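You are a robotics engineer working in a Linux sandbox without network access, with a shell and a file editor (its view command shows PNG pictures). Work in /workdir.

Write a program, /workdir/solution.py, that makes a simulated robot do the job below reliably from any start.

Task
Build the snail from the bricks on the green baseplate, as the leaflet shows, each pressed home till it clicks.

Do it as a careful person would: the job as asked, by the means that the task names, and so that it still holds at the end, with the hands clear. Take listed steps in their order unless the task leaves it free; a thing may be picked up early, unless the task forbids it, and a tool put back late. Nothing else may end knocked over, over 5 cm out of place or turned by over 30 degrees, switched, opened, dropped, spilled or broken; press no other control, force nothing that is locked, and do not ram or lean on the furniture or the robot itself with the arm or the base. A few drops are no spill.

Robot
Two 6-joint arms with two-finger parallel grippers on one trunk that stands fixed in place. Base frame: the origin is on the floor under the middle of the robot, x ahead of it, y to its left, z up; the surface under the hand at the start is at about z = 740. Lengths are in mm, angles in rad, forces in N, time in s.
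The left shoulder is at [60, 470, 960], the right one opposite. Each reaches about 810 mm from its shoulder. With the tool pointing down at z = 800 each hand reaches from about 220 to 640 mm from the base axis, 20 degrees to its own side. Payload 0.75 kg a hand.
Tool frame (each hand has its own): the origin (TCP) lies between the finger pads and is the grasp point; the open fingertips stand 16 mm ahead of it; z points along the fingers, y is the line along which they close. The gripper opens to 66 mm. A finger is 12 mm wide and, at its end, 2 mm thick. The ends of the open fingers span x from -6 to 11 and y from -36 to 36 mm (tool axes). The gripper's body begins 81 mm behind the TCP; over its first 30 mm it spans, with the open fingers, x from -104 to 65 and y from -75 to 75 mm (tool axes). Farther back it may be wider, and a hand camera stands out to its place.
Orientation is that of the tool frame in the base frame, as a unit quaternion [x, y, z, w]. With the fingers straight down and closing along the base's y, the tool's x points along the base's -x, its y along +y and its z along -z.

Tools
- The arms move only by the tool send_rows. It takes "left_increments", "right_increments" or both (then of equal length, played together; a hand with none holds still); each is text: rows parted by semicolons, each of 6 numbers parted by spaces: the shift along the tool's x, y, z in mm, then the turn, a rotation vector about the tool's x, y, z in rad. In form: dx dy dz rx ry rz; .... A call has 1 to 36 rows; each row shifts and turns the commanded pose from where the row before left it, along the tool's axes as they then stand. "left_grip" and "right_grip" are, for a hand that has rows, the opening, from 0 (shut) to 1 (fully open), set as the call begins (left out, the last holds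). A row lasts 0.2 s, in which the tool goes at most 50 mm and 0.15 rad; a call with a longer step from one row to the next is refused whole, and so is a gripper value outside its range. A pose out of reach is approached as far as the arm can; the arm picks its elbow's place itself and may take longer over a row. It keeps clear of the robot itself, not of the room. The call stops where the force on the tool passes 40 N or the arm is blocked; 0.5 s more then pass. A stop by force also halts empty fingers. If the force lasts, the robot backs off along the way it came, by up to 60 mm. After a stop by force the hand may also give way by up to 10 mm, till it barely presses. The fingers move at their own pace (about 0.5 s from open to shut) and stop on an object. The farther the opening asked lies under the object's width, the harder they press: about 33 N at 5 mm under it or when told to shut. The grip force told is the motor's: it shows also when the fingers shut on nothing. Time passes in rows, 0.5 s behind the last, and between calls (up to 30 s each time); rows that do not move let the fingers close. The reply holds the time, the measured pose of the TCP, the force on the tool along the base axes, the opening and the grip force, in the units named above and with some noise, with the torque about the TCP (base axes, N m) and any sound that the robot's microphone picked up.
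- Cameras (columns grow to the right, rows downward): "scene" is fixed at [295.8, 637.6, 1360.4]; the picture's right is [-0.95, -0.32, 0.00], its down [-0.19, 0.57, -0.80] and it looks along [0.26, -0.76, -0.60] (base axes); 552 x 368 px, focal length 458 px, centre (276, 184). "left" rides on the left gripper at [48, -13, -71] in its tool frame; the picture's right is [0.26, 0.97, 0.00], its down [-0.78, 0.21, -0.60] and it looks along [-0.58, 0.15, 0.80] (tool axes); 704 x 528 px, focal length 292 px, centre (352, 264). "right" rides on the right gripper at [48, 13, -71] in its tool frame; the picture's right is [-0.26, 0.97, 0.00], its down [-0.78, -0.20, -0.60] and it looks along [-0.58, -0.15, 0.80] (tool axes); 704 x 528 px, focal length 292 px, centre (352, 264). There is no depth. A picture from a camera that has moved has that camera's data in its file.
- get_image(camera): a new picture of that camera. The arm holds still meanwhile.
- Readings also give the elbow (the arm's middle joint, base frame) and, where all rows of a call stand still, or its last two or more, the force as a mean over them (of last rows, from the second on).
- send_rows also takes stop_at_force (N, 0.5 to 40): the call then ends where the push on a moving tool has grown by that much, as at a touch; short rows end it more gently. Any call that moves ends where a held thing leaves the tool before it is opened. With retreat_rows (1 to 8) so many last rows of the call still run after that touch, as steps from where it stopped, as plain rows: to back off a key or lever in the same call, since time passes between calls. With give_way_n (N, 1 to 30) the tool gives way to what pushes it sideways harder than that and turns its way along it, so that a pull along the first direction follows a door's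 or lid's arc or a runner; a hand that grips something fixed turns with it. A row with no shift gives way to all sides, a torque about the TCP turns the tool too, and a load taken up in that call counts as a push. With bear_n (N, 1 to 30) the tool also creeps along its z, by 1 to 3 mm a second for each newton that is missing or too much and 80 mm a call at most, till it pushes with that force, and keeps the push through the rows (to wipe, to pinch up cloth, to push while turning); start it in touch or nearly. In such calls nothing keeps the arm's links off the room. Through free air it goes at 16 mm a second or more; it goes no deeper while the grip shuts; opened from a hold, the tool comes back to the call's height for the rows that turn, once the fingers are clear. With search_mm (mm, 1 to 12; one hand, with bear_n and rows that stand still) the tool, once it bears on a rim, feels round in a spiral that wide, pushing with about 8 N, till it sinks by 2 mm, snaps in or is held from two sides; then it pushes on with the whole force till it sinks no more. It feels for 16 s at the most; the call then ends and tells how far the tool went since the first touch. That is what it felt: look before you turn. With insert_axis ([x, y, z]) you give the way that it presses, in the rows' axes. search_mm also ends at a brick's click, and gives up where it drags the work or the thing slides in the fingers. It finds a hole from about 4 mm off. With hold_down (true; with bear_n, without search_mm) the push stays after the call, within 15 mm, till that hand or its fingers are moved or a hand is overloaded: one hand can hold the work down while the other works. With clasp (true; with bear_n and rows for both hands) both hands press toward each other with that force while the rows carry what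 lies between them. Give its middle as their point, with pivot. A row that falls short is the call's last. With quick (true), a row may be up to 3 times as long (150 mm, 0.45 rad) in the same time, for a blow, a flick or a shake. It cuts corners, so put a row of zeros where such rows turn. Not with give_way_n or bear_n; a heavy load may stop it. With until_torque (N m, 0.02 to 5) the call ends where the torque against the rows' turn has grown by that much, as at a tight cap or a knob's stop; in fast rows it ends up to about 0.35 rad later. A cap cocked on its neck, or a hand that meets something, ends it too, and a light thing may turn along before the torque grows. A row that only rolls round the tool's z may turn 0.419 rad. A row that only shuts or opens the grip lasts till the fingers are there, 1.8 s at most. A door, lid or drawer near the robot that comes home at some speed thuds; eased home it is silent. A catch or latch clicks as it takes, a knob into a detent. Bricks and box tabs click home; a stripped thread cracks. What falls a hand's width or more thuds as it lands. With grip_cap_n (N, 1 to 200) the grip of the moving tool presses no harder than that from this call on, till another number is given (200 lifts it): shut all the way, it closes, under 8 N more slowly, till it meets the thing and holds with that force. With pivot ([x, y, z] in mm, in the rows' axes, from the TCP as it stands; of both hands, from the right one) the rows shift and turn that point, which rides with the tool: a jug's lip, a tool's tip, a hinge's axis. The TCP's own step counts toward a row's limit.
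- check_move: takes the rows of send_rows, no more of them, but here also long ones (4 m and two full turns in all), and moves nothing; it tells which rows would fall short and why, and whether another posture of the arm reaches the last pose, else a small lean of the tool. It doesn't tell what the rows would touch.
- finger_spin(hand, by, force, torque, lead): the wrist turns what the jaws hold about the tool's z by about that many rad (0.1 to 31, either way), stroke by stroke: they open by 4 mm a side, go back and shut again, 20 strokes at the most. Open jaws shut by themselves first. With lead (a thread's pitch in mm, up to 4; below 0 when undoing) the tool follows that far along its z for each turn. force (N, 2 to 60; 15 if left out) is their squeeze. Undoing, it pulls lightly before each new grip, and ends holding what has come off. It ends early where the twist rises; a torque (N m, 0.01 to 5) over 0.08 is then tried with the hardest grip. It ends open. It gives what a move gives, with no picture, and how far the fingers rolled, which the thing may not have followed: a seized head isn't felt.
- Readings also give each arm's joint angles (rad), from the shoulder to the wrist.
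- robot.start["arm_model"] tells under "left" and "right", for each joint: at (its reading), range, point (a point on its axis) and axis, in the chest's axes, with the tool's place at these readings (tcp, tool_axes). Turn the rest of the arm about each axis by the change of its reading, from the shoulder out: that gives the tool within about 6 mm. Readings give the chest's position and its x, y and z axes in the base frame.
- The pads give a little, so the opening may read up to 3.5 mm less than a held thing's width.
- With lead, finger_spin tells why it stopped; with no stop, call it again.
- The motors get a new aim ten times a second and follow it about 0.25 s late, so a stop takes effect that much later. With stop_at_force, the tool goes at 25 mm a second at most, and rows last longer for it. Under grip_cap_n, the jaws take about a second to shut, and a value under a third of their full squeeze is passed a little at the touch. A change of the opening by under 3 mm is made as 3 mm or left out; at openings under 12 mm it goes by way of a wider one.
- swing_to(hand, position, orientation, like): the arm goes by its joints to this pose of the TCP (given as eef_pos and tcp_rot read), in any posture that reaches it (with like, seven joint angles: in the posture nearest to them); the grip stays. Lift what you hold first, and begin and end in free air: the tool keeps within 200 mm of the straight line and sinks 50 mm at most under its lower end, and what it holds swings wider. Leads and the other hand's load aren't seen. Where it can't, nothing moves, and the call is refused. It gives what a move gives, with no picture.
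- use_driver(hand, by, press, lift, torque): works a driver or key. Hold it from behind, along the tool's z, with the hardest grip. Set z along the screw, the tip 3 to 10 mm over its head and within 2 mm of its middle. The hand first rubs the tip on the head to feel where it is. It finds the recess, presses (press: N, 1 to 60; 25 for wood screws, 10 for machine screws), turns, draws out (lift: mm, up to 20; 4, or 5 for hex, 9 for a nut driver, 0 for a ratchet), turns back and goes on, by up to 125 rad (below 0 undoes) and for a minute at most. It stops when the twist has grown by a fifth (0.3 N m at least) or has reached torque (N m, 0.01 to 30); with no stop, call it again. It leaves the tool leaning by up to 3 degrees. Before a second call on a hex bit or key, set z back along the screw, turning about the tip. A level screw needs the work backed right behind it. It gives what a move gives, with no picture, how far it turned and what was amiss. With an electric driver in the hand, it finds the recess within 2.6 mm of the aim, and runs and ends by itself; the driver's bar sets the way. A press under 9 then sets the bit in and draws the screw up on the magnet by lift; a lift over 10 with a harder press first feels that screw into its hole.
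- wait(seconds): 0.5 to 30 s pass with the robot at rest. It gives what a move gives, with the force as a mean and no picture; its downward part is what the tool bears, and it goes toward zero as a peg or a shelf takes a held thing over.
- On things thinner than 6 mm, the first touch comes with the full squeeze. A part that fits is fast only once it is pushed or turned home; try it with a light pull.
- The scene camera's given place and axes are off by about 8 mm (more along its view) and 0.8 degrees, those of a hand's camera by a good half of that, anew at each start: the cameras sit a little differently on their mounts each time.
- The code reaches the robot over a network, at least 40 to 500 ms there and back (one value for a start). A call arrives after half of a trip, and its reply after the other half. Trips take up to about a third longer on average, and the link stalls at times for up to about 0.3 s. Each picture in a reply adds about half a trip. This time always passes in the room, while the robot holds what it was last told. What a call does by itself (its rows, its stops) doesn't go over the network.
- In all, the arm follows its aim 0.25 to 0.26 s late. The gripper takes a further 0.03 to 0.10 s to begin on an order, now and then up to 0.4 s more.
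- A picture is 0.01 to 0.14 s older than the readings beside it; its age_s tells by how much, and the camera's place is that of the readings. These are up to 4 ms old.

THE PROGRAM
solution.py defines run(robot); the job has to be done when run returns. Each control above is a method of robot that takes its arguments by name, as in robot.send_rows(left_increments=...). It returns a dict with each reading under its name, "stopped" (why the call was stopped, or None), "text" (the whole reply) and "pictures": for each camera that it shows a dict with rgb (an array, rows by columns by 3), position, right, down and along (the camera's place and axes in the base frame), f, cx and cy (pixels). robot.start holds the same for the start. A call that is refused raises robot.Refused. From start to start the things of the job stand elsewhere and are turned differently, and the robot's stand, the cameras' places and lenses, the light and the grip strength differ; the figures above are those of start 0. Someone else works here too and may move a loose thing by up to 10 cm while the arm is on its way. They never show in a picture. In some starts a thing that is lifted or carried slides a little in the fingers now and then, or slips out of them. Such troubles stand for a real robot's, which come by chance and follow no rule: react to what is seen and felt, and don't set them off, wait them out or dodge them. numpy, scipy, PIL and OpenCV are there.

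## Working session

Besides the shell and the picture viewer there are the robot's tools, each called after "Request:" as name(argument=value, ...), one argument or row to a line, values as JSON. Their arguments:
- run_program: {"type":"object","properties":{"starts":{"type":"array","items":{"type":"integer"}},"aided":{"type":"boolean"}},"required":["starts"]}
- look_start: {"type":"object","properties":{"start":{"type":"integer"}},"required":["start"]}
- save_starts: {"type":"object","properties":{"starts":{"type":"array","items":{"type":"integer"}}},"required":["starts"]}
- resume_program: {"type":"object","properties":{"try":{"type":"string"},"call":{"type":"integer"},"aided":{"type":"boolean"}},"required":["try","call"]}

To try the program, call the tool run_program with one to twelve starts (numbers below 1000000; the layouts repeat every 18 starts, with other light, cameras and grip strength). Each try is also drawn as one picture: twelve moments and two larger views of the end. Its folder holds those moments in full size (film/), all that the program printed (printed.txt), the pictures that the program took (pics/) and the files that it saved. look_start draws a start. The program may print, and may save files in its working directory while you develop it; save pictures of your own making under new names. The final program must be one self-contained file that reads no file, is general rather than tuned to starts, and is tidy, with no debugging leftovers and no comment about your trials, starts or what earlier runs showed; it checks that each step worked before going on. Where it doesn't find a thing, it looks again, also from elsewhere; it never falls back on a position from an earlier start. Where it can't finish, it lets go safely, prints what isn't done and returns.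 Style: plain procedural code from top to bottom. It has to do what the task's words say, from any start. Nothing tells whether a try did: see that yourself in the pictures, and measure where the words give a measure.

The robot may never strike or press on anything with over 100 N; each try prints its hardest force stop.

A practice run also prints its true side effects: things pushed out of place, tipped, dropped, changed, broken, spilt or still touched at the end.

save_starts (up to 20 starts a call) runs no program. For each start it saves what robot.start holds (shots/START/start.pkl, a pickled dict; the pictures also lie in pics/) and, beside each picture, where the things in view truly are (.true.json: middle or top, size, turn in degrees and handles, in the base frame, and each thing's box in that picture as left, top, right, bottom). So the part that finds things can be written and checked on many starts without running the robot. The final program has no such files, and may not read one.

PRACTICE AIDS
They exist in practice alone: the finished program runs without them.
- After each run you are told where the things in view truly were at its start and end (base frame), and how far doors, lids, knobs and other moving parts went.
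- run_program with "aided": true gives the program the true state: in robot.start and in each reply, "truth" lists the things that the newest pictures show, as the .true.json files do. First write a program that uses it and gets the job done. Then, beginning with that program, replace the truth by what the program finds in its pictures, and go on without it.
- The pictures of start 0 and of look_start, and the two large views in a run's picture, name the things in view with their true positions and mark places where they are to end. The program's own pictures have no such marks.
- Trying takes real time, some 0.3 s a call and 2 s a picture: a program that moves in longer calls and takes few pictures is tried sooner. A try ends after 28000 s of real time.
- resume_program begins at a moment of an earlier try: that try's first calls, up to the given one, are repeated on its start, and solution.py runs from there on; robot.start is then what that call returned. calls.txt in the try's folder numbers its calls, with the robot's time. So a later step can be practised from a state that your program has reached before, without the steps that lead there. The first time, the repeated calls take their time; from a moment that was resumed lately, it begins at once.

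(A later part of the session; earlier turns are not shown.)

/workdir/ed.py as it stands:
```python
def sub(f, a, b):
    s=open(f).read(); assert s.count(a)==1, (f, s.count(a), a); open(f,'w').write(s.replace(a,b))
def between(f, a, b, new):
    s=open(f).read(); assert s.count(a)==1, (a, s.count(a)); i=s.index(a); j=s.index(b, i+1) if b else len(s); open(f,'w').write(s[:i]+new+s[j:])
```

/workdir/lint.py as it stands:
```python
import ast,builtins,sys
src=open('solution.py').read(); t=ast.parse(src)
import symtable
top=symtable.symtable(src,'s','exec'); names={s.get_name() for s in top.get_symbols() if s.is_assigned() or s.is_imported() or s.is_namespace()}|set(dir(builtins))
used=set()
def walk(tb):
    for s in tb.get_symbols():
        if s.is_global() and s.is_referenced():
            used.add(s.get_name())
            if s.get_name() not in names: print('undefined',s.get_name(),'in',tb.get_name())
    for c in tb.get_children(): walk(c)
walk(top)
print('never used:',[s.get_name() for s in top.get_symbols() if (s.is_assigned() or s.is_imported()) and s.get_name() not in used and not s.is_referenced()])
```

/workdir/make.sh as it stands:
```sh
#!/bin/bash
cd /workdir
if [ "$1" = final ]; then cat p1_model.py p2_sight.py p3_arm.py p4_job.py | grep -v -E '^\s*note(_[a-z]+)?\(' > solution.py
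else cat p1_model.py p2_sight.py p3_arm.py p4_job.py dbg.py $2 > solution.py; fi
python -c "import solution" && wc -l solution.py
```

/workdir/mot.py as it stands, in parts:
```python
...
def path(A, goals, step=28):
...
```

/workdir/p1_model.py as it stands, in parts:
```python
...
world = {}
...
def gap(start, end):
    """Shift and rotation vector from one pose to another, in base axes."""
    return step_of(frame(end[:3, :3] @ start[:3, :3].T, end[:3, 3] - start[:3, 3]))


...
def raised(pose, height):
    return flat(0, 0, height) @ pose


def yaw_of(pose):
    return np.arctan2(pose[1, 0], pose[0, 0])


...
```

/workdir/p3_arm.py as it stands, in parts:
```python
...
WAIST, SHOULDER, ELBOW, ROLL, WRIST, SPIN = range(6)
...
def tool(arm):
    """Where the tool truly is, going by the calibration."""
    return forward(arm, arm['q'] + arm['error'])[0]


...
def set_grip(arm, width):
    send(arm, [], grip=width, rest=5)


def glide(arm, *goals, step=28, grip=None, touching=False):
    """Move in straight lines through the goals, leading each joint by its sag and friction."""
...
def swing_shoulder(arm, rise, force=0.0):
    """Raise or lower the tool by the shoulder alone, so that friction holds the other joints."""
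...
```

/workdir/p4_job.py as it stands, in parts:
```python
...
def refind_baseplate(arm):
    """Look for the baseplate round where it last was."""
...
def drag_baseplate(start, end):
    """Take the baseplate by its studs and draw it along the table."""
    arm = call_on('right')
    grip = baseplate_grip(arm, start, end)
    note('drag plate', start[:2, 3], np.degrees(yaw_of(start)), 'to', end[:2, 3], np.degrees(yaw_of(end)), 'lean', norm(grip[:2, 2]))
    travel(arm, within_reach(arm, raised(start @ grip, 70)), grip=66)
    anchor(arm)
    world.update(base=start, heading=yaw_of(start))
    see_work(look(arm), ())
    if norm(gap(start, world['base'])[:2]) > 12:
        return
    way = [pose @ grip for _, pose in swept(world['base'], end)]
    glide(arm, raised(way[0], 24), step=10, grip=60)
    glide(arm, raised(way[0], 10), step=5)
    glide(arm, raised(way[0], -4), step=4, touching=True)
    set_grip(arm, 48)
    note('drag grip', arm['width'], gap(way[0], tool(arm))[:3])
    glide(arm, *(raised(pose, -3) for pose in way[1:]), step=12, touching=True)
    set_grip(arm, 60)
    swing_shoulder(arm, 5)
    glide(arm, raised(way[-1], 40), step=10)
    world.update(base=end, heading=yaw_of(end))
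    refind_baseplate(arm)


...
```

```bash
cd /workdir && cat p3_arm.py; cat v/t_drag.py
```

```text
# ---------------------------------------------------------------- the arms

JOINTS = [0, 1, 3, 4, 5, 6]
WAIST, SHOULDER, ELBOW, ROLL, WRIST, SPIN = range(6)


def make_arm(start, name):
    """An arm's state: its chain, joint angles as read and as aimed, and its camera's mount."""
    model, chest = start['arm_model'][name], np.array(start['chest position'])
    at, limits, point, axis = (np.array(model[key], float)[JOINTS]
                               for key in ('at', 'range', 'point', 'axis'))
    u, _, vt = np.linalg.svd(np.array(model['tool_axes']).T)
    arm = dict(name=name, side=1 if name == 'left' else -1, at=at, limits=limits,
               point=point + chest, axis=axis / norm(axis, axis=1)[:, None],
               home=frame(u @ vt, model['tcp'] + chest), error=np.zeros(6), lag=SAG.copy(),
               way=np.zeros(6), shift=np.zeros(3), held=None, corners=None, parked=False)
    arm['hand_length'] = norm(arm['home'][:3, 3] - arm['point'][WRIST])
    take_reading(arm, start)
    arm['aim'] = arm['q'] + SAG
    mount = inv(forward(arm, arm['q'])[0]) @ camera_pose(start['pictures'][name])
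    arm['given_mount'] = arm['mount'] = frame(mount[:3, :3], [48, -13 * arm['side'], -71])
    return arm


def relocate(arm, shift):
    """Move an arm's model, so that both arms agree on where things are."""
    arm['home'] = flat(*shift) @ arm['home']
    for key in ('point', 'position', 'shift'):
        arm[key] = arm[key] + shift


def forward(arm, q):
    """The tool's pose and Jacobian at these joint angles."""
    pose, axes, points = SAME, np.zeros((6, 3)), np.zeros((6, 3))
    for j, rotation in enumerate(turn(arm['axis'] * (q - arm['at'])[:, None])):
        axes[j], points[j] = pose[:3, :3] @ arm['axis'][j], apply(pose, arm['point'][j])
        pose = pose @ frame(rotation, arm['point'][j] - rotation @ arm['point'][j])
    pose = pose @ arm['home']
    return pose, np.r_[np.cross(axes, pose[:3, 3] - points).T, axes.T]


def solve(arm, goal, q):
    """Joint angles near q that give this pose; else None."""
    for _ in range(30):
        pose, jacobian = forward(arm, q)
        miss = gap(pose, goal)
        if np.abs(miss * [1, 1, 1, 200, 200, 200]).max() < 0.01:
            return q
        step = np.linalg.lstsq(jacobian, miss, rcond=None)[0]
        q = q + step * min(1, 0.4 / np.abs(step).max())
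    return None


def tool(arm):
    """Where the tool truly is, going by the calibration."""
    return forward(arm, arm['q'] + arm['error'])[0]


def outward(arm, point):
    """Direction from the shoulder to a point, as an angle about the vertical."""
    return np.arctan2(*(point[:2] - arm['point'][SHOULDER][:2])[::-1])


def stretch(arm, pose):
    """Distance from the shoulder to the wrist."""
    return norm(pose[:3, 3] - arm['hand_length'] * pose[:3, 2] - arm['point'][SHOULDER])


def posture(arm, pose):
    """Joint readings for a pose, elbow up and away from the limits; else None."""
    if stretch(arm, pose) > 598:
        return None
    waist = outward(arm, pose[:3, 3] - arm['hand_length'] * pose[:3, 2])
    spin = wrapped(waist - yaw_of(pose) - np.pi)
    q = solve(arm, pose, np.array([waist, 0.7, 1.2, 0, 1.1, spin]))
    if q is None:
        return None
    q = wrapped(q - arm['error'])
    free = (q > arm['limits'][:, 0] + 0.04) & (q < arm['limits'][:, 1] - 0.04)
    return q if free.all() and q[WRIST] > 0.2 and abs(q[ROLL]) < 1.5 else None


def within_reach(arm, pose):
    """The pose, drawn toward the shoulder as far as is needed."""
    angle = outward(arm, pose[:3, 3])
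    while stretch(arm, pose) > 592 and norm(pose[:2, 3] - arm['point'][SHOULDER][:2]) > 300:
        pose = flat(-3 * np.cos(angle), -3 * np.sin(angle), 0) @ pose
    return pose


def take_reading(arm, reply):
    name = arm['name']
    pose = frame(Rotation.from_quat(reply[name + '_tcp_rot']).as_matrix(),
                 reply[name + '_eef_pos'] + arm['shift'])
    coarse = np.array(reply[name + '_joint angles'])[JOINTS]
    fine = solve(arm, pose, coarse)
    arm.update(q=coarse if fine is None else fine, position=pose[:3, 3],
               width=reply[name + '_gripper_width'])
    listen(reply)


def listen(reply):
    """A piece clicks as it goes home and pops as it comes off."""
    for sound in re.findall(r'\b(click|pop)\b', reply.get('text', '')):
        world['clicked'] = sound == 'click'
        world['clicks'] += 1 if world['clicked'] else -1
    note_reply(reply)


def anchor(arm):
    """Give the aim as a whole pose, since it drifts over many increments."""
    pose = forward(arm, arm['aim'])[0]
    take_reading(arm, world['robot'].swing_to(
        hand=arm['name'], position=(pose[:3, 3] - arm['shift']).tolist(),
        orientation=Rotation.from_matrix(pose[:3, :3]).as_quat().tolist(),
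        like=np.insert(arm['aim'], 2, 0).tolist()))


def send(arm, aims, grip=None, rest=1, squeeze=200):
    """Take the arm through these joint aims. Returns False if the move was stopped."""
    rows, last = [], forward(arm, arm['aim'])[0]
    for before, after in zip([arm['aim'], *aims], aims):
        step = step_of(inv(last) @ forward(arm, after)[0])
        count = int(max(norm(step[:3]) / 44, norm(step[3:]) / 0.135)) + 1
        for aim in np.linspace(before, after, count + 1)[1:]:
            pose = forward(arm, aim)[0]
            rows.append(step_of(inv(last) @ pose))
            last = pose
    rows += [np.zeros(6)] * rest
    for first in range(0, len(rows), 36):
        text = '; '.join(' '.join('%.5f' % x for x in row) for row in rows[first:first + 36])
        order = {arm['name'] + '_increments': text}
        if grip is not None:
            order.update({arm['name'] + '_grip': min(1.0, grip / 66), 'grip_cap_n': squeeze})
        reply = world['robot'].send_rows(**order)
        take_reading(arm, reply)
        if reply['stopped']:
            arm.update(aim=arm['q'].copy(), way=np.zeros(6))
            return False
    if len(aims):
        arm['aim'] = aims[-1].copy()
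    return True


def set_grip(arm, width):
    send(arm, [], grip=width, rest=5)


def glide(arm, *goals, step=28, grip=None, touching=False):
    """Move in straight lines through the goals, leading each joint by its sag and friction."""
    start, last, way, aims = arm['q'], arm['q'], arm['way'], []
    for goal in goals:
        end = posture(arm, goal)
        if end is None:
            raise Setback('a pose is out of reach')
        here, there = forward(arm, start)[0][:3, 3], forward(arm, end)[0][:3, 3]
        change = end - start
        turning = np.abs([*change[[WAIST, ROLL, SPIN]], sum(change[[SHOULDER, ELBOW, WRIST]])]).sum()
        count = int(max(norm(there - here) / step, turning / 0.12)) + 1
        for share in np.arange(1, count + 1) / count:
            q = start + share * change
            on_line = frame(forward(arm, q)[0][:3, :3], here + share * (there - here))
            straight = solve(arm, on_line, q)
            if straight is not None and straight[ELBOW] > 0.1 and np.abs(straight - q).max() < 0.6:
                q = straight
            moving = np.abs(q - last) > 0.001
            way, last = np.where(moving, np.sign(q - last), way), np.where(moving, q, last)
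            aims.append(q + arm['lag'] + FRICTION * way)
        start = end
    arm.update(way=way, parked=False)
    if not send(arm, aims, grip):
        raise Setback('the arm was stopped')
    if not touching:
        lag = (arm['lag'] + arm['aim'] - arm['q'] - FRICTION * way) / 2
        arm['lag'] = lag.clip(SAG - 0.02, SAG + 0.02)


def swing_shoulder(arm, rise, force=0.0):
    """Raise or lower the tool by the shoulder alone, so that friction holds the other joints."""
    lever = -forward(arm, arm['q'])[1][2, SHOULDER]
    arm['way'][SHOULDER] = -1 if rise > 0 else 1
    aim = arm['aim'].copy()
    aim[SHOULDER] = ((arm['q'] + arm['lag'] + FRICTION * arm['way'])[SHOULDER]
                     - rise / lever + force * lever / SHOULDER_STIFFNESS)
    return send(arm, np.linspace(arm['aim'], aim, 4)[1:], rest=2)


def sink(arm, height):
    """Go on straight down to a height, which is exact while the joints keep their way."""
    pose, q = tool(arm), arm['q'] + arm['error']
    lower = solve(arm, raised(pose, height - pose[2, 3]), q)
    if lower is None or not send(arm, np.linspace(arm['aim'], arm['aim'] + lower - q, 4)[1:]):
        raise Setback('the arm was stopped')


def ease_off(arm):
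    """Stop pushing down, so that the hand does not drop when it opens."""
    aim = arm['aim'].copy()
    aim[SHOULDER] = min(aim[SHOULDER], (arm['q'] + arm['lag'])[SHOULDER])
    send(arm, [aim], rest=2)


def bear(arm, resting, force):
    """Push straight down by this force more than the resting aim does."""
    levers = -forward(arm, arm['q'])[1][2]
    aim = resting.copy()
    aim[SHOULDER] += force * levers[SHOULDER] / SHOULDER_STIFFNESS
    aim[ELBOW] += force * levers[ELBOW] / ELBOW_STIFFNESS
    return send(arm, np.linspace(arm['aim'], aim, 4)[1:], rest=2)


def landing_miss(arm, goal):
    """How far the tool is over the goal, and by what it would miss it if the shoulder sank."""
    pose, jacobian = forward(arm, arm['q'] + arm['error'])
    miss = gap(pose, goal)
    return -miss[2], miss - jacobian[:, SHOULDER] / jacobian[2, SHOULDER] * miss[2]


def nudge(arm, goal, radius):
    """Inch the waist and wrist till the shoulder alone would land the tool on the goal."""
    joints = [WAIST, WRIST, SPIN]
    for count in range(24):
        height, miss = landing_miss(arm, goal)
        if norm(miss[:2]) + 0.5 * radius * abs(miss[5]) < 0.45 + 0.012 * count or height < 1:
            break
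        jacobian = forward(arm, arm['q'] + arm['error'])[1][[0, 1, 5]][:, joints]
        change = np.linalg.solve(jacobian, miss[[0, 1, 5]])
        change *= np.abs(change) * [450, 200, radius] > [0.2, 0.25, 0.15]
        way = np.where(change == 0, arm['way'][joints], np.sign(change))
        aim = arm['aim'].copy()
        aim[joints] += 0.7 * change + 0.5 * FRICTION[joints] * (way - arm['way'][joints])
        arm['way'][joints] = way
        if not send(arm, [aim]):
            raise Setback('the arm was stopped')
    note('nudge', count, 'h', height, 'miss', miss[:2], np.degrees(miss[3:]))


# ---------------------------------------------------------------- the hand cameras

def look(arm):
    """A new picture from the hand's camera, with the camera's pose."""
    reply = world['robot'].get_image(camera=arm['name'])
    listen(reply)
    picture = reply['pictures'][arm['name']]
    rotation = camera_pose(picture)[:3, :3] @ arm['given_mount'][:3, :3].T
    q = solve(arm, frame(rotation, arm['position']), arm['q'])
    if q is not None:
        arm['q'] = q
    view = dict(make_view(picture), q=arm['q'], width=arm['width'])
    note_look(arm, view)
    return placed_view(arm, view)


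def placed_view(arm, view):
    """The view with the pose and the finger mask that the present calibration gives."""
    view['pose'] = forward(arm, view['q'] + arm['error'])[0] @ arm['mount']
    view['mask'] = finger_mask(view, arm['mount'], 18 if arm['mount'] is arm['given_mount'] else 3)
    return view


def calibrate(arm, sightings):
    """Fit the joints' errors and the camera's mount to the fingertips and to sightings
    (view, pose in the camera's axes, information) of the resting baseplate.

    Returns the baseplate's pose, or None if the sightings disagree.
    """
    first = sightings[0][0]['pose'] @ sightings[0][1]
    spread = np.r_[0.005, 0.012, 0.012, 0.025, 0.025, 0.08, 5, 5, 7, [0.007] * 3, 100, 100, 3, 1]
    floor = np.diag([0.4] * 3 + [0.002] * 3) ** 2
    weights = [np.linalg.cholesky(inv(30 * inv(information) + floor)).T
               for _, _, information in sightings]

    def model(x):
        x = x * spread
        base = flat(first[0, 3] + x[12], first[1, 3] + x[13], TABLE + x[14], yaw_of(first) + x[15])
        return x[:6], moved(x[6:12]) @ arm['given_mount'], base

    def misses(x):
        error, mount, base = model(x)
        tips = project(sightings[0][0], apply(inv(mount), FINGER_CORNERS)) - arm['corners']
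        return np.concatenate([x, tips.ravel()] + [
            weight @ step_of(inv(forward(arm, view['q'] + error)[0] @ mount @ local) @ base)
            for (view, local, _), weight in zip(sightings, weights)])

    result = least_squares(misses, np.zeros(16), loss='soft_l1')
    note('calibrate', arm['name'], len(sightings), 'cost', result.cost, np.degrees(result.x[:6] * spread[:6]), result.x[6:9] * spread[6:9], model(result.x)[2][:3, 3])
    if result.cost > 15 + 2.5 * len(sightings):
        return None
    arm['error'], arm['mount'], base = model(result.x)
    return base


import sys; sys.path.insert(0,'/workdir')
import numpy as np, replay, solution as S, glob, re, cv2
for d in sorted(glob.glob('runs/03[056]_start*')+glob.glob('runs/044_start*')):
    L=open(d+'/out.txt').read().split('\n')
    for i,l in enumerate(L):
        if 'drag plate' in l and i+1<len(L) and 'drag grip' in L[i+1]:
            t=float(L[i+1].split()[0]); w=float(L[i+1].split()[4]); dz=L[i+1].split()[-1]
            try: st=replay.states(d)[0]
            except Exception as e: continue
            k=max(j for j,s in enumerate(st) if s['t']<t)
            goal=[float(x) for x in re.search(r'to \[(.*?)\] (\S+)',l).group(1).split()]+[float(re.search(r'to \[(.*?)\] (\S+)',l).group(2))]
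            b=st[k+2]['world']['base']; b0=st[k]['world']['base']
            try:
                arm,view=replay.load(d,k); rel=S.inv(b0)@S.tool(arm)
            except Exception as e: continue
            print(d[5:],'w',w,'dz',dz,'lean',l.split()[-1],'grip at %.0f,%.0f yaw %.0f'%(rel[0,3],rel[1,3],np.degrees(S.yaw_of(rel))),'miss %.0f %.0f %.0f'%(b[0,3]-goal[0],b[1,3]-goal[1],np.degrees(S.wrapped(S.yaw_of(b)-np.radians(goal[2])))))
```

```bash
cd /workdir && grep -n -B8 -A14 "drag plate" runs/044_start95/out.txt | cut -c1-220 | head -90; python v/t_drag.py 2>/dev/null | awk '$3<52'
```

```text
3-    85 c36 calibrate left 5 cost 4.62 [-0.0 -0.1 0.7 -2.0 3.0 -2.5] [-1.0 -1.3 -4.3] [512.4 -50.0 739.8]
4-    85 c36 loose 17 black round 338,263; black round 258,206; blue plate 315,-309; blue slope 363,-123; blue 2x2 308,-40; blue 2x2 410,96; red 2x2 272,52; red 2x3 544,213; red 2x3 368,24; red slope 474,168; white 2x2 3
5-   104 c37 shift right white 2x2 [378.8 -187.3 739.6] to [468.0 -356.0 740.0] up 1.00 1.00
6-   108 c40 pick right white 2x2 [378.0 -187.6 741.0] off [-0.8 -0.3 1.4 0.0 0.0 -0.0] lean 0.00 cost 0.41 
7-   117 c44 grasp miss [-0.8 -0.7 -0.8] width 30.60
8-   136 c55 shift right yellow slope [473.7 -219.7 739.9] to [540.0 -320.0 740.0] up 1.00 1.00
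9-   141 c58 pick right yellow slope [472.2 -218.1 740.6] off [-1.6 1.6 0.7 0.0 0.0 0.0] lean 0.00 cost 0.55 
10-   150 c62 grasp miss [0.4 -1.2 0.2] width 30.60
11:   168 c73 drag plate [512.4 -58.7] 33.05 to [474.6 -248.9] 28.07 lean 0.00
12-   182 c80 drag grip 48.10 [0.7 -0.5 -5.7]
13-   196 c86 shift right yellow slope [540.0 -320.0 740.0] to [588.0 -344.0 740.0] up 1.00 1.00
14-   203 c89 by edges 0.40
15-   203 c89 SETBACK the brick is not where it was
16-   212 c95 shift right yellow slope [568.2 -330.9 739.5] to [588.0 -344.0 740.0] up 1.00 1.00
17-   220 c98 by edges 0.78
18-   220 c98 pick right yellow slope [567.5 -330.7 740.6] off [-0.7 0.1 1.1 0.0 0.0 0.0] lean 0.00 cost 67.97 
19-   229 c102 grasp miss [-0.4 -0.1 0.3] width 31.10
20:   249 c113 drag plate [541.3 -246.8] 57.93 to [439.7 -193.2] 59.01 lean 0.00
21-   264 c120 drag grip 56.60 [1.9 0.2 -2.3]
22-   285 c129 pick right yellow slope [587.2 -344.8 740.7] off [-4.9 3.8 1.5 0.0 0.0 0.0] lean 0.00 cost 4.64 
23-   294 c133 grasp miss [-0.3 -0.5 0.3] width 30.60
24-   301 c137    d0 k26 rel [-2.2 0.6 48.1 1.2 0.4 0.5] base [439.3 -191.1 740.9 58.7] held [-3.8 0.3 -20.8 0.1] 0.72 0.76 
25-   306 c140    d1 k27 rel [-3.1 1.4 9.5 0.4 0.4 -0.1] base [439.1 -190.7 741.4 58.7] held [-3.8 0.3 -20.6 0.1] 0.72 0.83 
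26-   308 c141 nudge 1 h 4.30 miss [0.1 -0.2] [0.2 -0.1 0.2]
27-   310 c143    d2 k28 rel [0.2 -0.1 3.7 -0.0 -0.4 -0.0] base [438.8 -191.4 741.2 58.6] held [-3.9 0.4 -20.5 0.1] 0.73 0.84 
28-   322 c151    d3 k29 rel [0.0 0.0 3.5 0.1 -0.1 0.1] base [438.2 -192.8 740.8 58.7] held left 0.74 0.83 
29-   340 c160    >> ['heard: click']
30-   341 c161 pressed 30 True [-4.8 -5.9 -6.5]
31-   347 c165    d4 k30 rel [0.2 0.1 0.6 0.1 -0.0 0.1] base [436.3 -194.7 740.8 58.6] held left 0.73 0.83 
32-   347 c165 === PIECE 1 yellow 2x4
33-   352 c168 pick right yellow 2x4 [298.7 -181.5 741.4] off [0.4 -0.7 3.2 0.0 0.0 0.0] lean 0.00 cost 2.07 
34-   361 c172 grasp miss [-1.0 1.1 0.3] width 30.60
030_start21 w 49.0 dz 0.4] lean 0.00 grip at -0,6 yaw -90 miss 2 6 -6
035_start45 w 48.3 dz -0.4] lean 0.56 grip at -33,0 yaw -90 miss 2 5 0
035_start66 w 48.3 dz 0.9] lean 0.30 grip at -47,10 yaw 90 miss -6 26 22
036_start51 w 48.9 dz 2.8] lean 0.00 grip at 1,8 yaw 90 miss -6 8 20
036_start63 w 48.0 dz -0.1] lean 0.56 grip at -32,-0 yaw -90 miss 5 7 0
044_start93 w 48.3 dz -0.5] lean 0.43 grip at -3,3 yaw -90 miss -2 7 -5
044_start95 w 48.1 dz -5.7] lean 0.00 grip at -39,1 yaw 180 miss 67 2 30
044_start99 w 48.1 dz -0.9] lean 0.56 grip at -33,0 yaw -90 miss 9 6 0
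```

```bash
cd /workdir && ls runs/044_start95 | head; sed -n 74,86p runs/044_start95/calls.txt | cut -c1-260; cat dbg.py | sed -n 1,60p
```

```text
calls.txt
d_000_p0.jpg
d_001_p0.jpg
d_002_p0.jpg
d_003_p0.jpg
d_004_p0.jpg
d_005_p1.jpg
d_006_p1.jpg
d_007_p1.jpg
d_008_p1.jpg
74 174.1 s get_image
75 176.7 s send_rows
76 178.4 s send_rows
77 180.3 s send_rows
78 182.4 s send_rows
79 187.8 s send_rows
80 189.9 s send_rows
81 191.8 s send_rows
82 193.8 s send_rows
83 195.7 s send_rows
84 196.1 s get_image
85 201.5 s send_rows
86 202.6 s swing_to


# ---- development only
import time as _time
_D = dict(t=0.0, n=0, calls=0, looks=0, states=[], t0=_time.time())
def _fmt(a):
    if isinstance(a, (float, np.floating)): return '%.2f' % a
    if isinstance(a, np.ndarray): return '[' + ' '.join('%.1f' % v for v in a.ravel()) + ']'
    return str(a)
def note(*a): print('%6.0f c%d' % (_D['t'], _D['calls']), *map(_fmt, a), file=open('out.txt', 'a'))
def note_reply(r):
    _D['t'] = r.get('time_s', _D['t']); _D['calls'] += 1; _D['reply'] = r
    extra = [l for l in r.get('text', '').split('\n') if l and not l.startswith(('left_', 'right_', 'time_s', 'chest', 'stops so far', 'truth')) and 'joints allow' not in l]
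    extra = [l for l in extra if l != 'taken']
    if _D['calls'] > 2 and (extra or r.get('stopped')): note('   >>', str(extra)[:260])
def _show(T): return np.r_[T[:3, 3], Rotation.from_matrix(T[:3, :3]).as_euler('xyz', degrees=True)]
def _draw(view, items, name):
    s = 1.5; img = cv2.resize(view['rgb'][..., ::-1], None, fx=s, fy=s, interpolation=cv2.INTER_CUBIC)
    for pose, parts, others, col in items:
        P, _ = visible_edges(view, pose, parts, others)
        for u, v in project(view, apply(inv(view['pose']) @ pose, P)):
            cv2.circle(img, (int(((u+.5)*s-.5)*16), int(((v+.5)*s-.5)*16)), 10, col, -1, cv2.LINE_AA, 4)
    cv2.imwrite('d_%03d_%s.jpg' % (_D['n'], name), img, [1, 80]); _D['n'] += 1
def note_work(arm, view, piece, pose, others=()):
    m = rate(view, pose, [(piece['shape'], SAME)], others)[0]
    held = _show(frame(np.diag([-1, 1, -1])) @ arm['held']['place'])[[0, 1, 2, 4]] if arm['held'] else 'left'
    note('   d%d k%d rel' % (_D['n'], _D['looks'] - 1), _show(inv(world['base'] @ piece['place']) @ pose), 'base', _show(world['base'])[[0, 1, 2, 5]], 'held', held, rate(view, world['base'], built_parts(), [(piece['shape'], pose)])[0], m, 'SLID' if _D.pop('slid', 0) else '')
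    _draw(view, [(world['base'], built_parts(), [(piece['shape'], pose)], (255, 0, 255)), (pose, [(piece['shape'], SAME)], others, (255, 255, 0))], 'p%d' % len(world['built']))
def note_loose():
    note('loose', len(world['loose']), '; '.join('%s %s %.0f,%.0f' % (b['colour'], b['shape']['kind'], *b['pose'][:2, 3]) for b in sorted(world['loose'], key=lambda b: b['colour'])), 'base', _show(world['base'])[[0, 1, 5]])
def note_map():
    im = np.dstack([world['bare']*120, world['room'].clip(0, 60)*4, world['beyond'].clip(0, 60)*4]).astype(np.uint8)
    im = cv2.resize(im, None, fx=3, fy=3, interpolation=cv2.INTER_NEAREST)
    for shape, pose in obstacles():
        cv2.polylines(im, [cv2.convexHull(((apply(pose, shape['hull'])[:, :2]-MAP_CORNER[:2])/MAP_CELL*3+1).astype(np.int32))], True, (255, 255, 255))
    cv2.imwrite('map.png', im)

def note_guess(shape, lying, floor, foot, *a):
    if _D.get('guesses'): print('   guess', shape['kind'], 'up', _fmt(lying[2, :3]), floor, _fmt(_show(foot)), *map(_fmt, a))
def note_scan(view, found):
    if world['fallen']:
        note('   scan d%d k%d' % (_D['n'], _D['looks'] - 1), '; '.join('%s %s %s up %s ev %.0f%s' % (b['colour'], b['shape']['kind'], _fmt(b['pose'][:3, 3]), _fmt(b['pose'][2, :3]), b['evidence'], ' ASTRAY' * bool(b['astray'])) for b in found if b['astray'] or any(same_sort(b, p) for p in world['fallen'])))
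        _draw(view, [(b['pose'], [(b['shape'], SAME)], (), (0, 0, 255) if b['astray'] else (255, 255, 0)) for b in found], 'scan')
def note_slid(flag): _D['slid'] = flag
def note_force(force): _D['force'] = force
def note_look(arm, view):
    import pickle
    w = {k: v for k, v in world.items() if k not in ('robot', 'bare', 'room', 'beyond', 'built')}
    strip = lambda b: dict(b, shape=b['shape']['kind'])
    w['loose'] = [strip(b) for b in w['loose']]; w['fallen'] = [strip(b) for b in w['fallen']]; w['on_place'] = None
    for n in ('left', 'right'): w[n] = dict(w[n], held=w[n]['held'] and strip(w[n]['held']), given=w[n]['mount'] is w[n]['given_mount'])
    with open('states.pkl', 'ab') as f: pickle.dump(dict(world=w, nbuilt=len(world['built']), arm=arm['name'], t=_D['t'], q=view['q'], width=view['width'], truth=_D['reply'].get('truth')), f)
    _D['looks'] += 1
_run = run
def run(robot):
    try: _run(robot)
    finally: note('END real', _time.time() - _D['t0'], 'cpu', _time.process_time(), 'looks', _D['looks'])
```

```bash
cd /workdir && cat > solution.py <<'EOF'
def run(robot):
    for k in ('right_eef_pos','right_gripper_width','right_wrist_force'):
        print(k, robot.start.get(k))
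    r = robot.get_image(camera='right')
    for k in ('right_eef_pos','right_gripper_width','right_wrist_force'):
        print(k, r.get(k))
    print([t for t in r.get('truth', []) if 'base' in str(t)][:2])
    r = robot.get_image(camera='scene')
    print([t for t in r.get('truth', []) if 'base' in str(t)][:2])
EOF
```

```text
(no output)
```

Request:
resume_program(
  try="044_start95",
  call=78,
  aided=true,
)

```text
start 95: the program ran to its end; ended at 184 s after 2 calls; force stops 0; side effects: none; picture: runs/045_start95/film.png
truly, at the start (base frame, mm): green base plate middle [517.0, -57.0, 745.0], turned 33.0 degrees; yellow two-by-two sloped brick middle [478.0, -217.0, 752.0], turned -136.0 degrees; yellow two-by-four brick middle [336.0, 107.0, 752.0], turned 95.0 degrees; yellow two-by-four brick middle [304.0, -180.0, 752.0], turned -86.0 degrees; red two-by-three brick middle [552.0, 213.0, 752.0], turned 87.0 degrees; red two-by-three brick middle [374.0, 28.0, 752.0], turned 100.0 degrees; yellow two-by-two brick middle [532.0, 83.0, 752.0], turned 31.0 degrees; red two-by-two brick middle [277.0, 53.0, 752.0], turned 164.0 degrees; white two-by-two brick middle [384.0, -186.0, 752.0], turned 52.0 degrees; blue two-by-two brick middle [313.0, -40.0, 752.0], turned -141.0 degrees; yellow two-by-three brick middle [403.0, -414.0, 752.0], turned -162.0 degrees; red two-by-two sloped brick middle [482.0, 168.0, 752.0], turned -158.0 degrees; blue two-by-two brick middle [418.0, 100.0, 752.0], turned -88.0 degrees; blue two-by-two sloped brick middle [368.0, -122.0, 752.0], turned -86.0 degrees; blue two-by-two building plate middle [321.0, -308.0, 745.0], turned 85.0 degrees; yellow two-by-two building plate middle [309.0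, -102.0, 745.0], turned -59.0 degrees
truly, at the end (base frame, mm): green base plate middle [518.0, -154.0, 745.0], turned 32.0 degrees; yellow two-by-two sloped brick middle [549.0, -317.0, 752.0], turned -163.0 degrees; yellow two-by-four brick middle [336.0, 107.0, 752.0], turned 95.0 degrees; yellow two-by-four brick middle [304.0, -180.0, 752.0], turned -86.0 degrees; red two-by-three brick middle [552.0, 213.0, 752.0], turned 87.0 degrees; red two-by-three brick middle [374.0, 28.0, 752.0], turned 100.0 degrees; yellow two-by-two brick middle [532.0, 83.0, 752.0], turned 31.0 degrees; red two-by-two brick middle [277.0, 53.0, 752.0], turned 164.0 degrees; white two-by-two brick middle [476.0, -356.0, 752.0], turned 16.0 degrees; blue two-by-two brick middle [313.0, -40.0, 752.0], turned -141.0 degrees; yellow two-by-three brick middle [403.0, -414.0, 752.0], turned -162.0 degrees; red two-by-two sloped brick middle [482.0, 168.0, 752.0], turned -158.0 degrees; blue two-by-two brick middle [418.0, 100.0, 752.0], turned -88.0 degrees; blue two-by-two sloped brick middle [368.0, -122.0, 752.0], turned -86.0 degrees; blue two-by-two building plate middle [321.0, -308.0, 745.0], turned 85.0 degrees; yellow two-by-two building plate middle [309.0, -102.0, 745.0], turned -59.0 degrees
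right_eef_pos [483.1, -76.9, 759.3]
right_gripper_width 48.1
right_wrist_force [0.0, 0.1, 1.9]
right_eef_pos None
right_gripper_width None
right_wrist_force None
[{'name': 'green base plate', 'centre': [518.0, -154.0, 745.0], 'size': [192.0, 96.0, 11.0], 'yaw': 32.0, 'tilt': 0, 'foot_top_z': [740.0, 751.0]}]
[{'name': 'green base plate', 'centre': [518.0, -154.0, 745.0], 'size': [192.0, 96.0, 11.0], 'yaw': 32.0, 'tilt': 0, 'foot_top_z': [740.0, 751.0]}]
```

```bash
cd /workdir && cat > v/e19.py <<'EOF'
import sys; sys.path.insert(0, '/workdir')
from ed import sub
sub('p4_job.py', '''    glide(arm, *(raised(pose, -3) for pose in way[1:]), step=12, touching=True)
    set_grip(arm, 60)
    swing_shoulder(arm, 5)
    glide(arm, raised(way[-1], 40), step=10)
    world.update(base=end, heading=yaw_of(end))
    refind_baseplate(arm)
''', '''    felt = arm['width'] > 52 or gap(way[0], tool(arm))[2] > -2.5
    if felt:
        glide(arm, *(raised(pose, -3) for pose in way[1:]), step=12, touching=True)
        world.update(base=end, heading=yaw_of(end))
    set_grip(arm, 60)
    swing_shoulder(arm, 5)
    glide(arm, raised(way[-1 if felt else 0], 40), step=10)
    refind_baseplate(arm)
''')
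sub('p4_job.py', '''"""Take the baseplate by its studs and draw it along the table."""''',
    '''"""Take the baseplate by its studs and, if the fingers feel it, draw it along the table."""''')
EOF
grep -q "felt = " p4_job.py || python v/e19.py; grep -n -A28 "^def drag_baseplate" p4_job.py; ./make.sh final; python lint.py; wc -l solution.py; grep -c "note" solution.py; awk 'length>100' solution.py | wc -l; grep -n "open(\|imwrite\|truth\|pickle" solution.py; python -c "import ast;ast.parse(open('solution.py').read())"; cp solution.py old/final_046.py
```

```text
643:def drag_baseplate(start, end):
644-    """Take the baseplate by its studs and, if the fingers feel it, draw it along the table."""
645-    arm = call_on('right')
646-    grip = baseplate_grip(arm, start, end)
647-    note('drag plate', start[:2, 3], np.degrees(yaw_of(start)), 'to', end[:2, 3], np.degrees(yaw_of(end)), 'lean', norm(grip[:2, 2]))
648-    travel(arm, within_reach(arm, raised(start @ grip, 70)), grip=66)
649-    anchor(arm)
650-    world.update(base=start, heading=yaw_of(start))
651-    see_work(look(arm), ())
652-    if norm(gap(start, world['base'])[:2]) > 12:
653-        return
654-    way = [pose @ grip for _, pose in swept(world['base'], end)]
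655-    glide(arm, raised(way[0], 24), step=10, grip=60)
656-    glide(arm, raised(way[0], 10), step=5)
657-    glide(arm, raised(way[0], -4), step=4, touching=True)
658-    set_grip(arm, 48)
659-    note('drag grip', arm['width'], gap(way[0], tool(arm))[:3])
660-    felt = arm['width'] > 52 or gap(way[0], tool(arm))[2] > -2.5
661-    if felt:
662-        glide(arm, *(raised(pose, -3) for pose in way[1:]), step=12, touching=True)
663-        world.update(base=end, heading=yaw_of(end))
664-    set_grip(arm, 60)
665-    swing_shoulder(arm, 5)
666-    glide(arm, raised(way[-1 if felt else 0], 40), step=10)
667-    refind_baseplate(arm)
668-
669-
670-def clear_way(way, margin):
671-    """Carry off one of the bricks in the baseplate's way. Returns False if there is none to."""
2053 solution.py
never used: ['make_shape', 'run']
2053 solution.py
0
1
```

```bash
cd /workdir && awk 'length>100 {print FILENAME": "FNR": "$0}' solution.py; sed -n 1,60p solution.py
```

```text
solution.py: 892:         turning = np.abs([*change[[WAIST, ROLL, SPIN]], sum(change[[SHOULDER, ELBOW, WRIST]])]).sum()
"""Build the brick snail on the green baseplate.

Both hand cameras survey the table. The right hand draws the baseplate to where it
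reaches all of it, and builds; the left hand passes it the bricks that lie too far.
Bricks are found by fitting their edges in the pictures. Each is set on its studs,
looked at, pressed till it clicks and looked at again. After a setback the program
looks about, stands up what has fallen and goes on from what it sees.

Poses are 4 x 4 matrices; lengths are in mm, angles in rad and forces in N.
"""
import itertools
import re

import cv2
import numpy as np
from numpy.linalg import inv, norm
from scipy.optimize import least_squares
from scipy.spatial.transform import Rotation

# ---------------------------------------------------------------- the job

TABLE = 740.0
PITCH, BRICK, THIN, PLAY = 16.0, 19.2, 6.4, 0.25
STUD_RADIUS, STUD_BORE, STUD_HEIGHT = 4.53, 3.0, 4.12
ROUND_RADIUS, SLOPE_LIP = 7.55, 7.0
WALL, TUBE_RADIUS, TUBE_BORE = 2.9, 6.6, 4.9

# Studs along, studs across and height.
SIZES = {
    'base': (12, 6, THIN), '2x4': (4, 2, BRICK), '2x3': (3, 2, BRICK),
    '2x2': (2, 2, BRICK), 'slope': (2, 2, BRICK), 'plate': (2, 2, THIN),
    'round': (1, 1, BRICK),
}

COLOURS = ('yellow', 'red', 'blue', 'black', 'white')

# The leaflet's order: colour, kind, the column and row of the piece's middle, its
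# height over the baseplate, and whether it is turned round to slope to the tail.
LEAFLET = [
    ('yellow', 'slope', 0.5, 2.5, 0, True),
    ('yellow', '2x4', 3.5, 2.5, 0, False),
    ('yellow', '2x4', 7.5, 2.5, 0, False),
    ('red', '2x3', 2, 2.5, BRICK, False),
    ('red', '2x3', 5, 2.5, BRICK, False),
    ('yellow', '2x2', 8.5, 2.5, BRICK, False),
    ('red', '2x2', 1.5, 2.5, 2 * BRICK, False),
    ('white', '2x2', 3.5, 2.5, 2 * BRICK, False),
    ('blue', '2x2', 5.5, 2.5, 2 * BRICK, False),
    ('yellow', '2x3', 9, 2.5, 2 * BRICK, False),
    ('red', 'slope', 1.5, 2.5, 3 * BRICK, True),
    ('blue', '2x2', 3.5, 2.5, 3 * BRICK, False),
    ('blue', 'slope', 5.5, 2.5, 3 * BRICK, False),
    ('blue', 'plate', 3.5, 2.5, 4 * BRICK, False),
    ('yellow', 'plate', 9.5, 2.5, 3 * BRICK, False),
    ('black', 'round', 9, 3, 3 * BRICK + THIN, False),
    ('black', 'round', 9, 2, 3 * BRICK + THIN, False),
]

# ---------------------------------------------------------------- the hand
```

```bash
cd /workdir && cat > v/e20.py <<'EOF'
import sys; sys.path.insert(0, '/workdir')
from ed import sub
sub('p3_arm.py', '''        turning = np.abs([*change[[WAIST, ROLL, SPIN]], sum(change[[SHOULDER, ELBOW, WRIST]])]).sum()
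''', '''        pitching = sum(change[[SHOULDER, ELBOW, WRIST]])
        turning = np.abs([*change[[WAIST, ROLL, SPIN]], pitching]).sum()
''')
EOF
python v/e20.py; ./make.sh final; python lint.py; awk 'length>100' solution.py | wc -l; grep -n "#" solution.py | grep -v -- "-----" | cut -c1-150; cp solution.py old/final_046.py; mkdir -p old/r046 && cp p[1-4]_*.py old/r046/; md5sum solution.py
```

```text
2054 solution.py
never used: ['make_shape', 'run']
0
28:# Studs along, studs across and height.
37:# The leaflet's order: colour, kind, the column and row of the piece's middle, its
38:# height over the baseplate, and whether it is turned round to slope to the tail.
63:# Sections of a finger in tool axes: z, x from and to, and y from and to beyond the opening.
66:# What a joint's aim leads it by at rest, and what friction adds either way.
69:# Stiffness of the shoulder and the elbow, in N mm per rad.
72:# All that is known of the robot and the table.
1028:# Ways to look along the table: how far ahead, how high and how much turned the hand is.
1283:# The hand's lean on taking a brick and on letting it go, to turn it onto another face.
ebcaac1d4331f7e019d7ec383691bafe  solution.py
```

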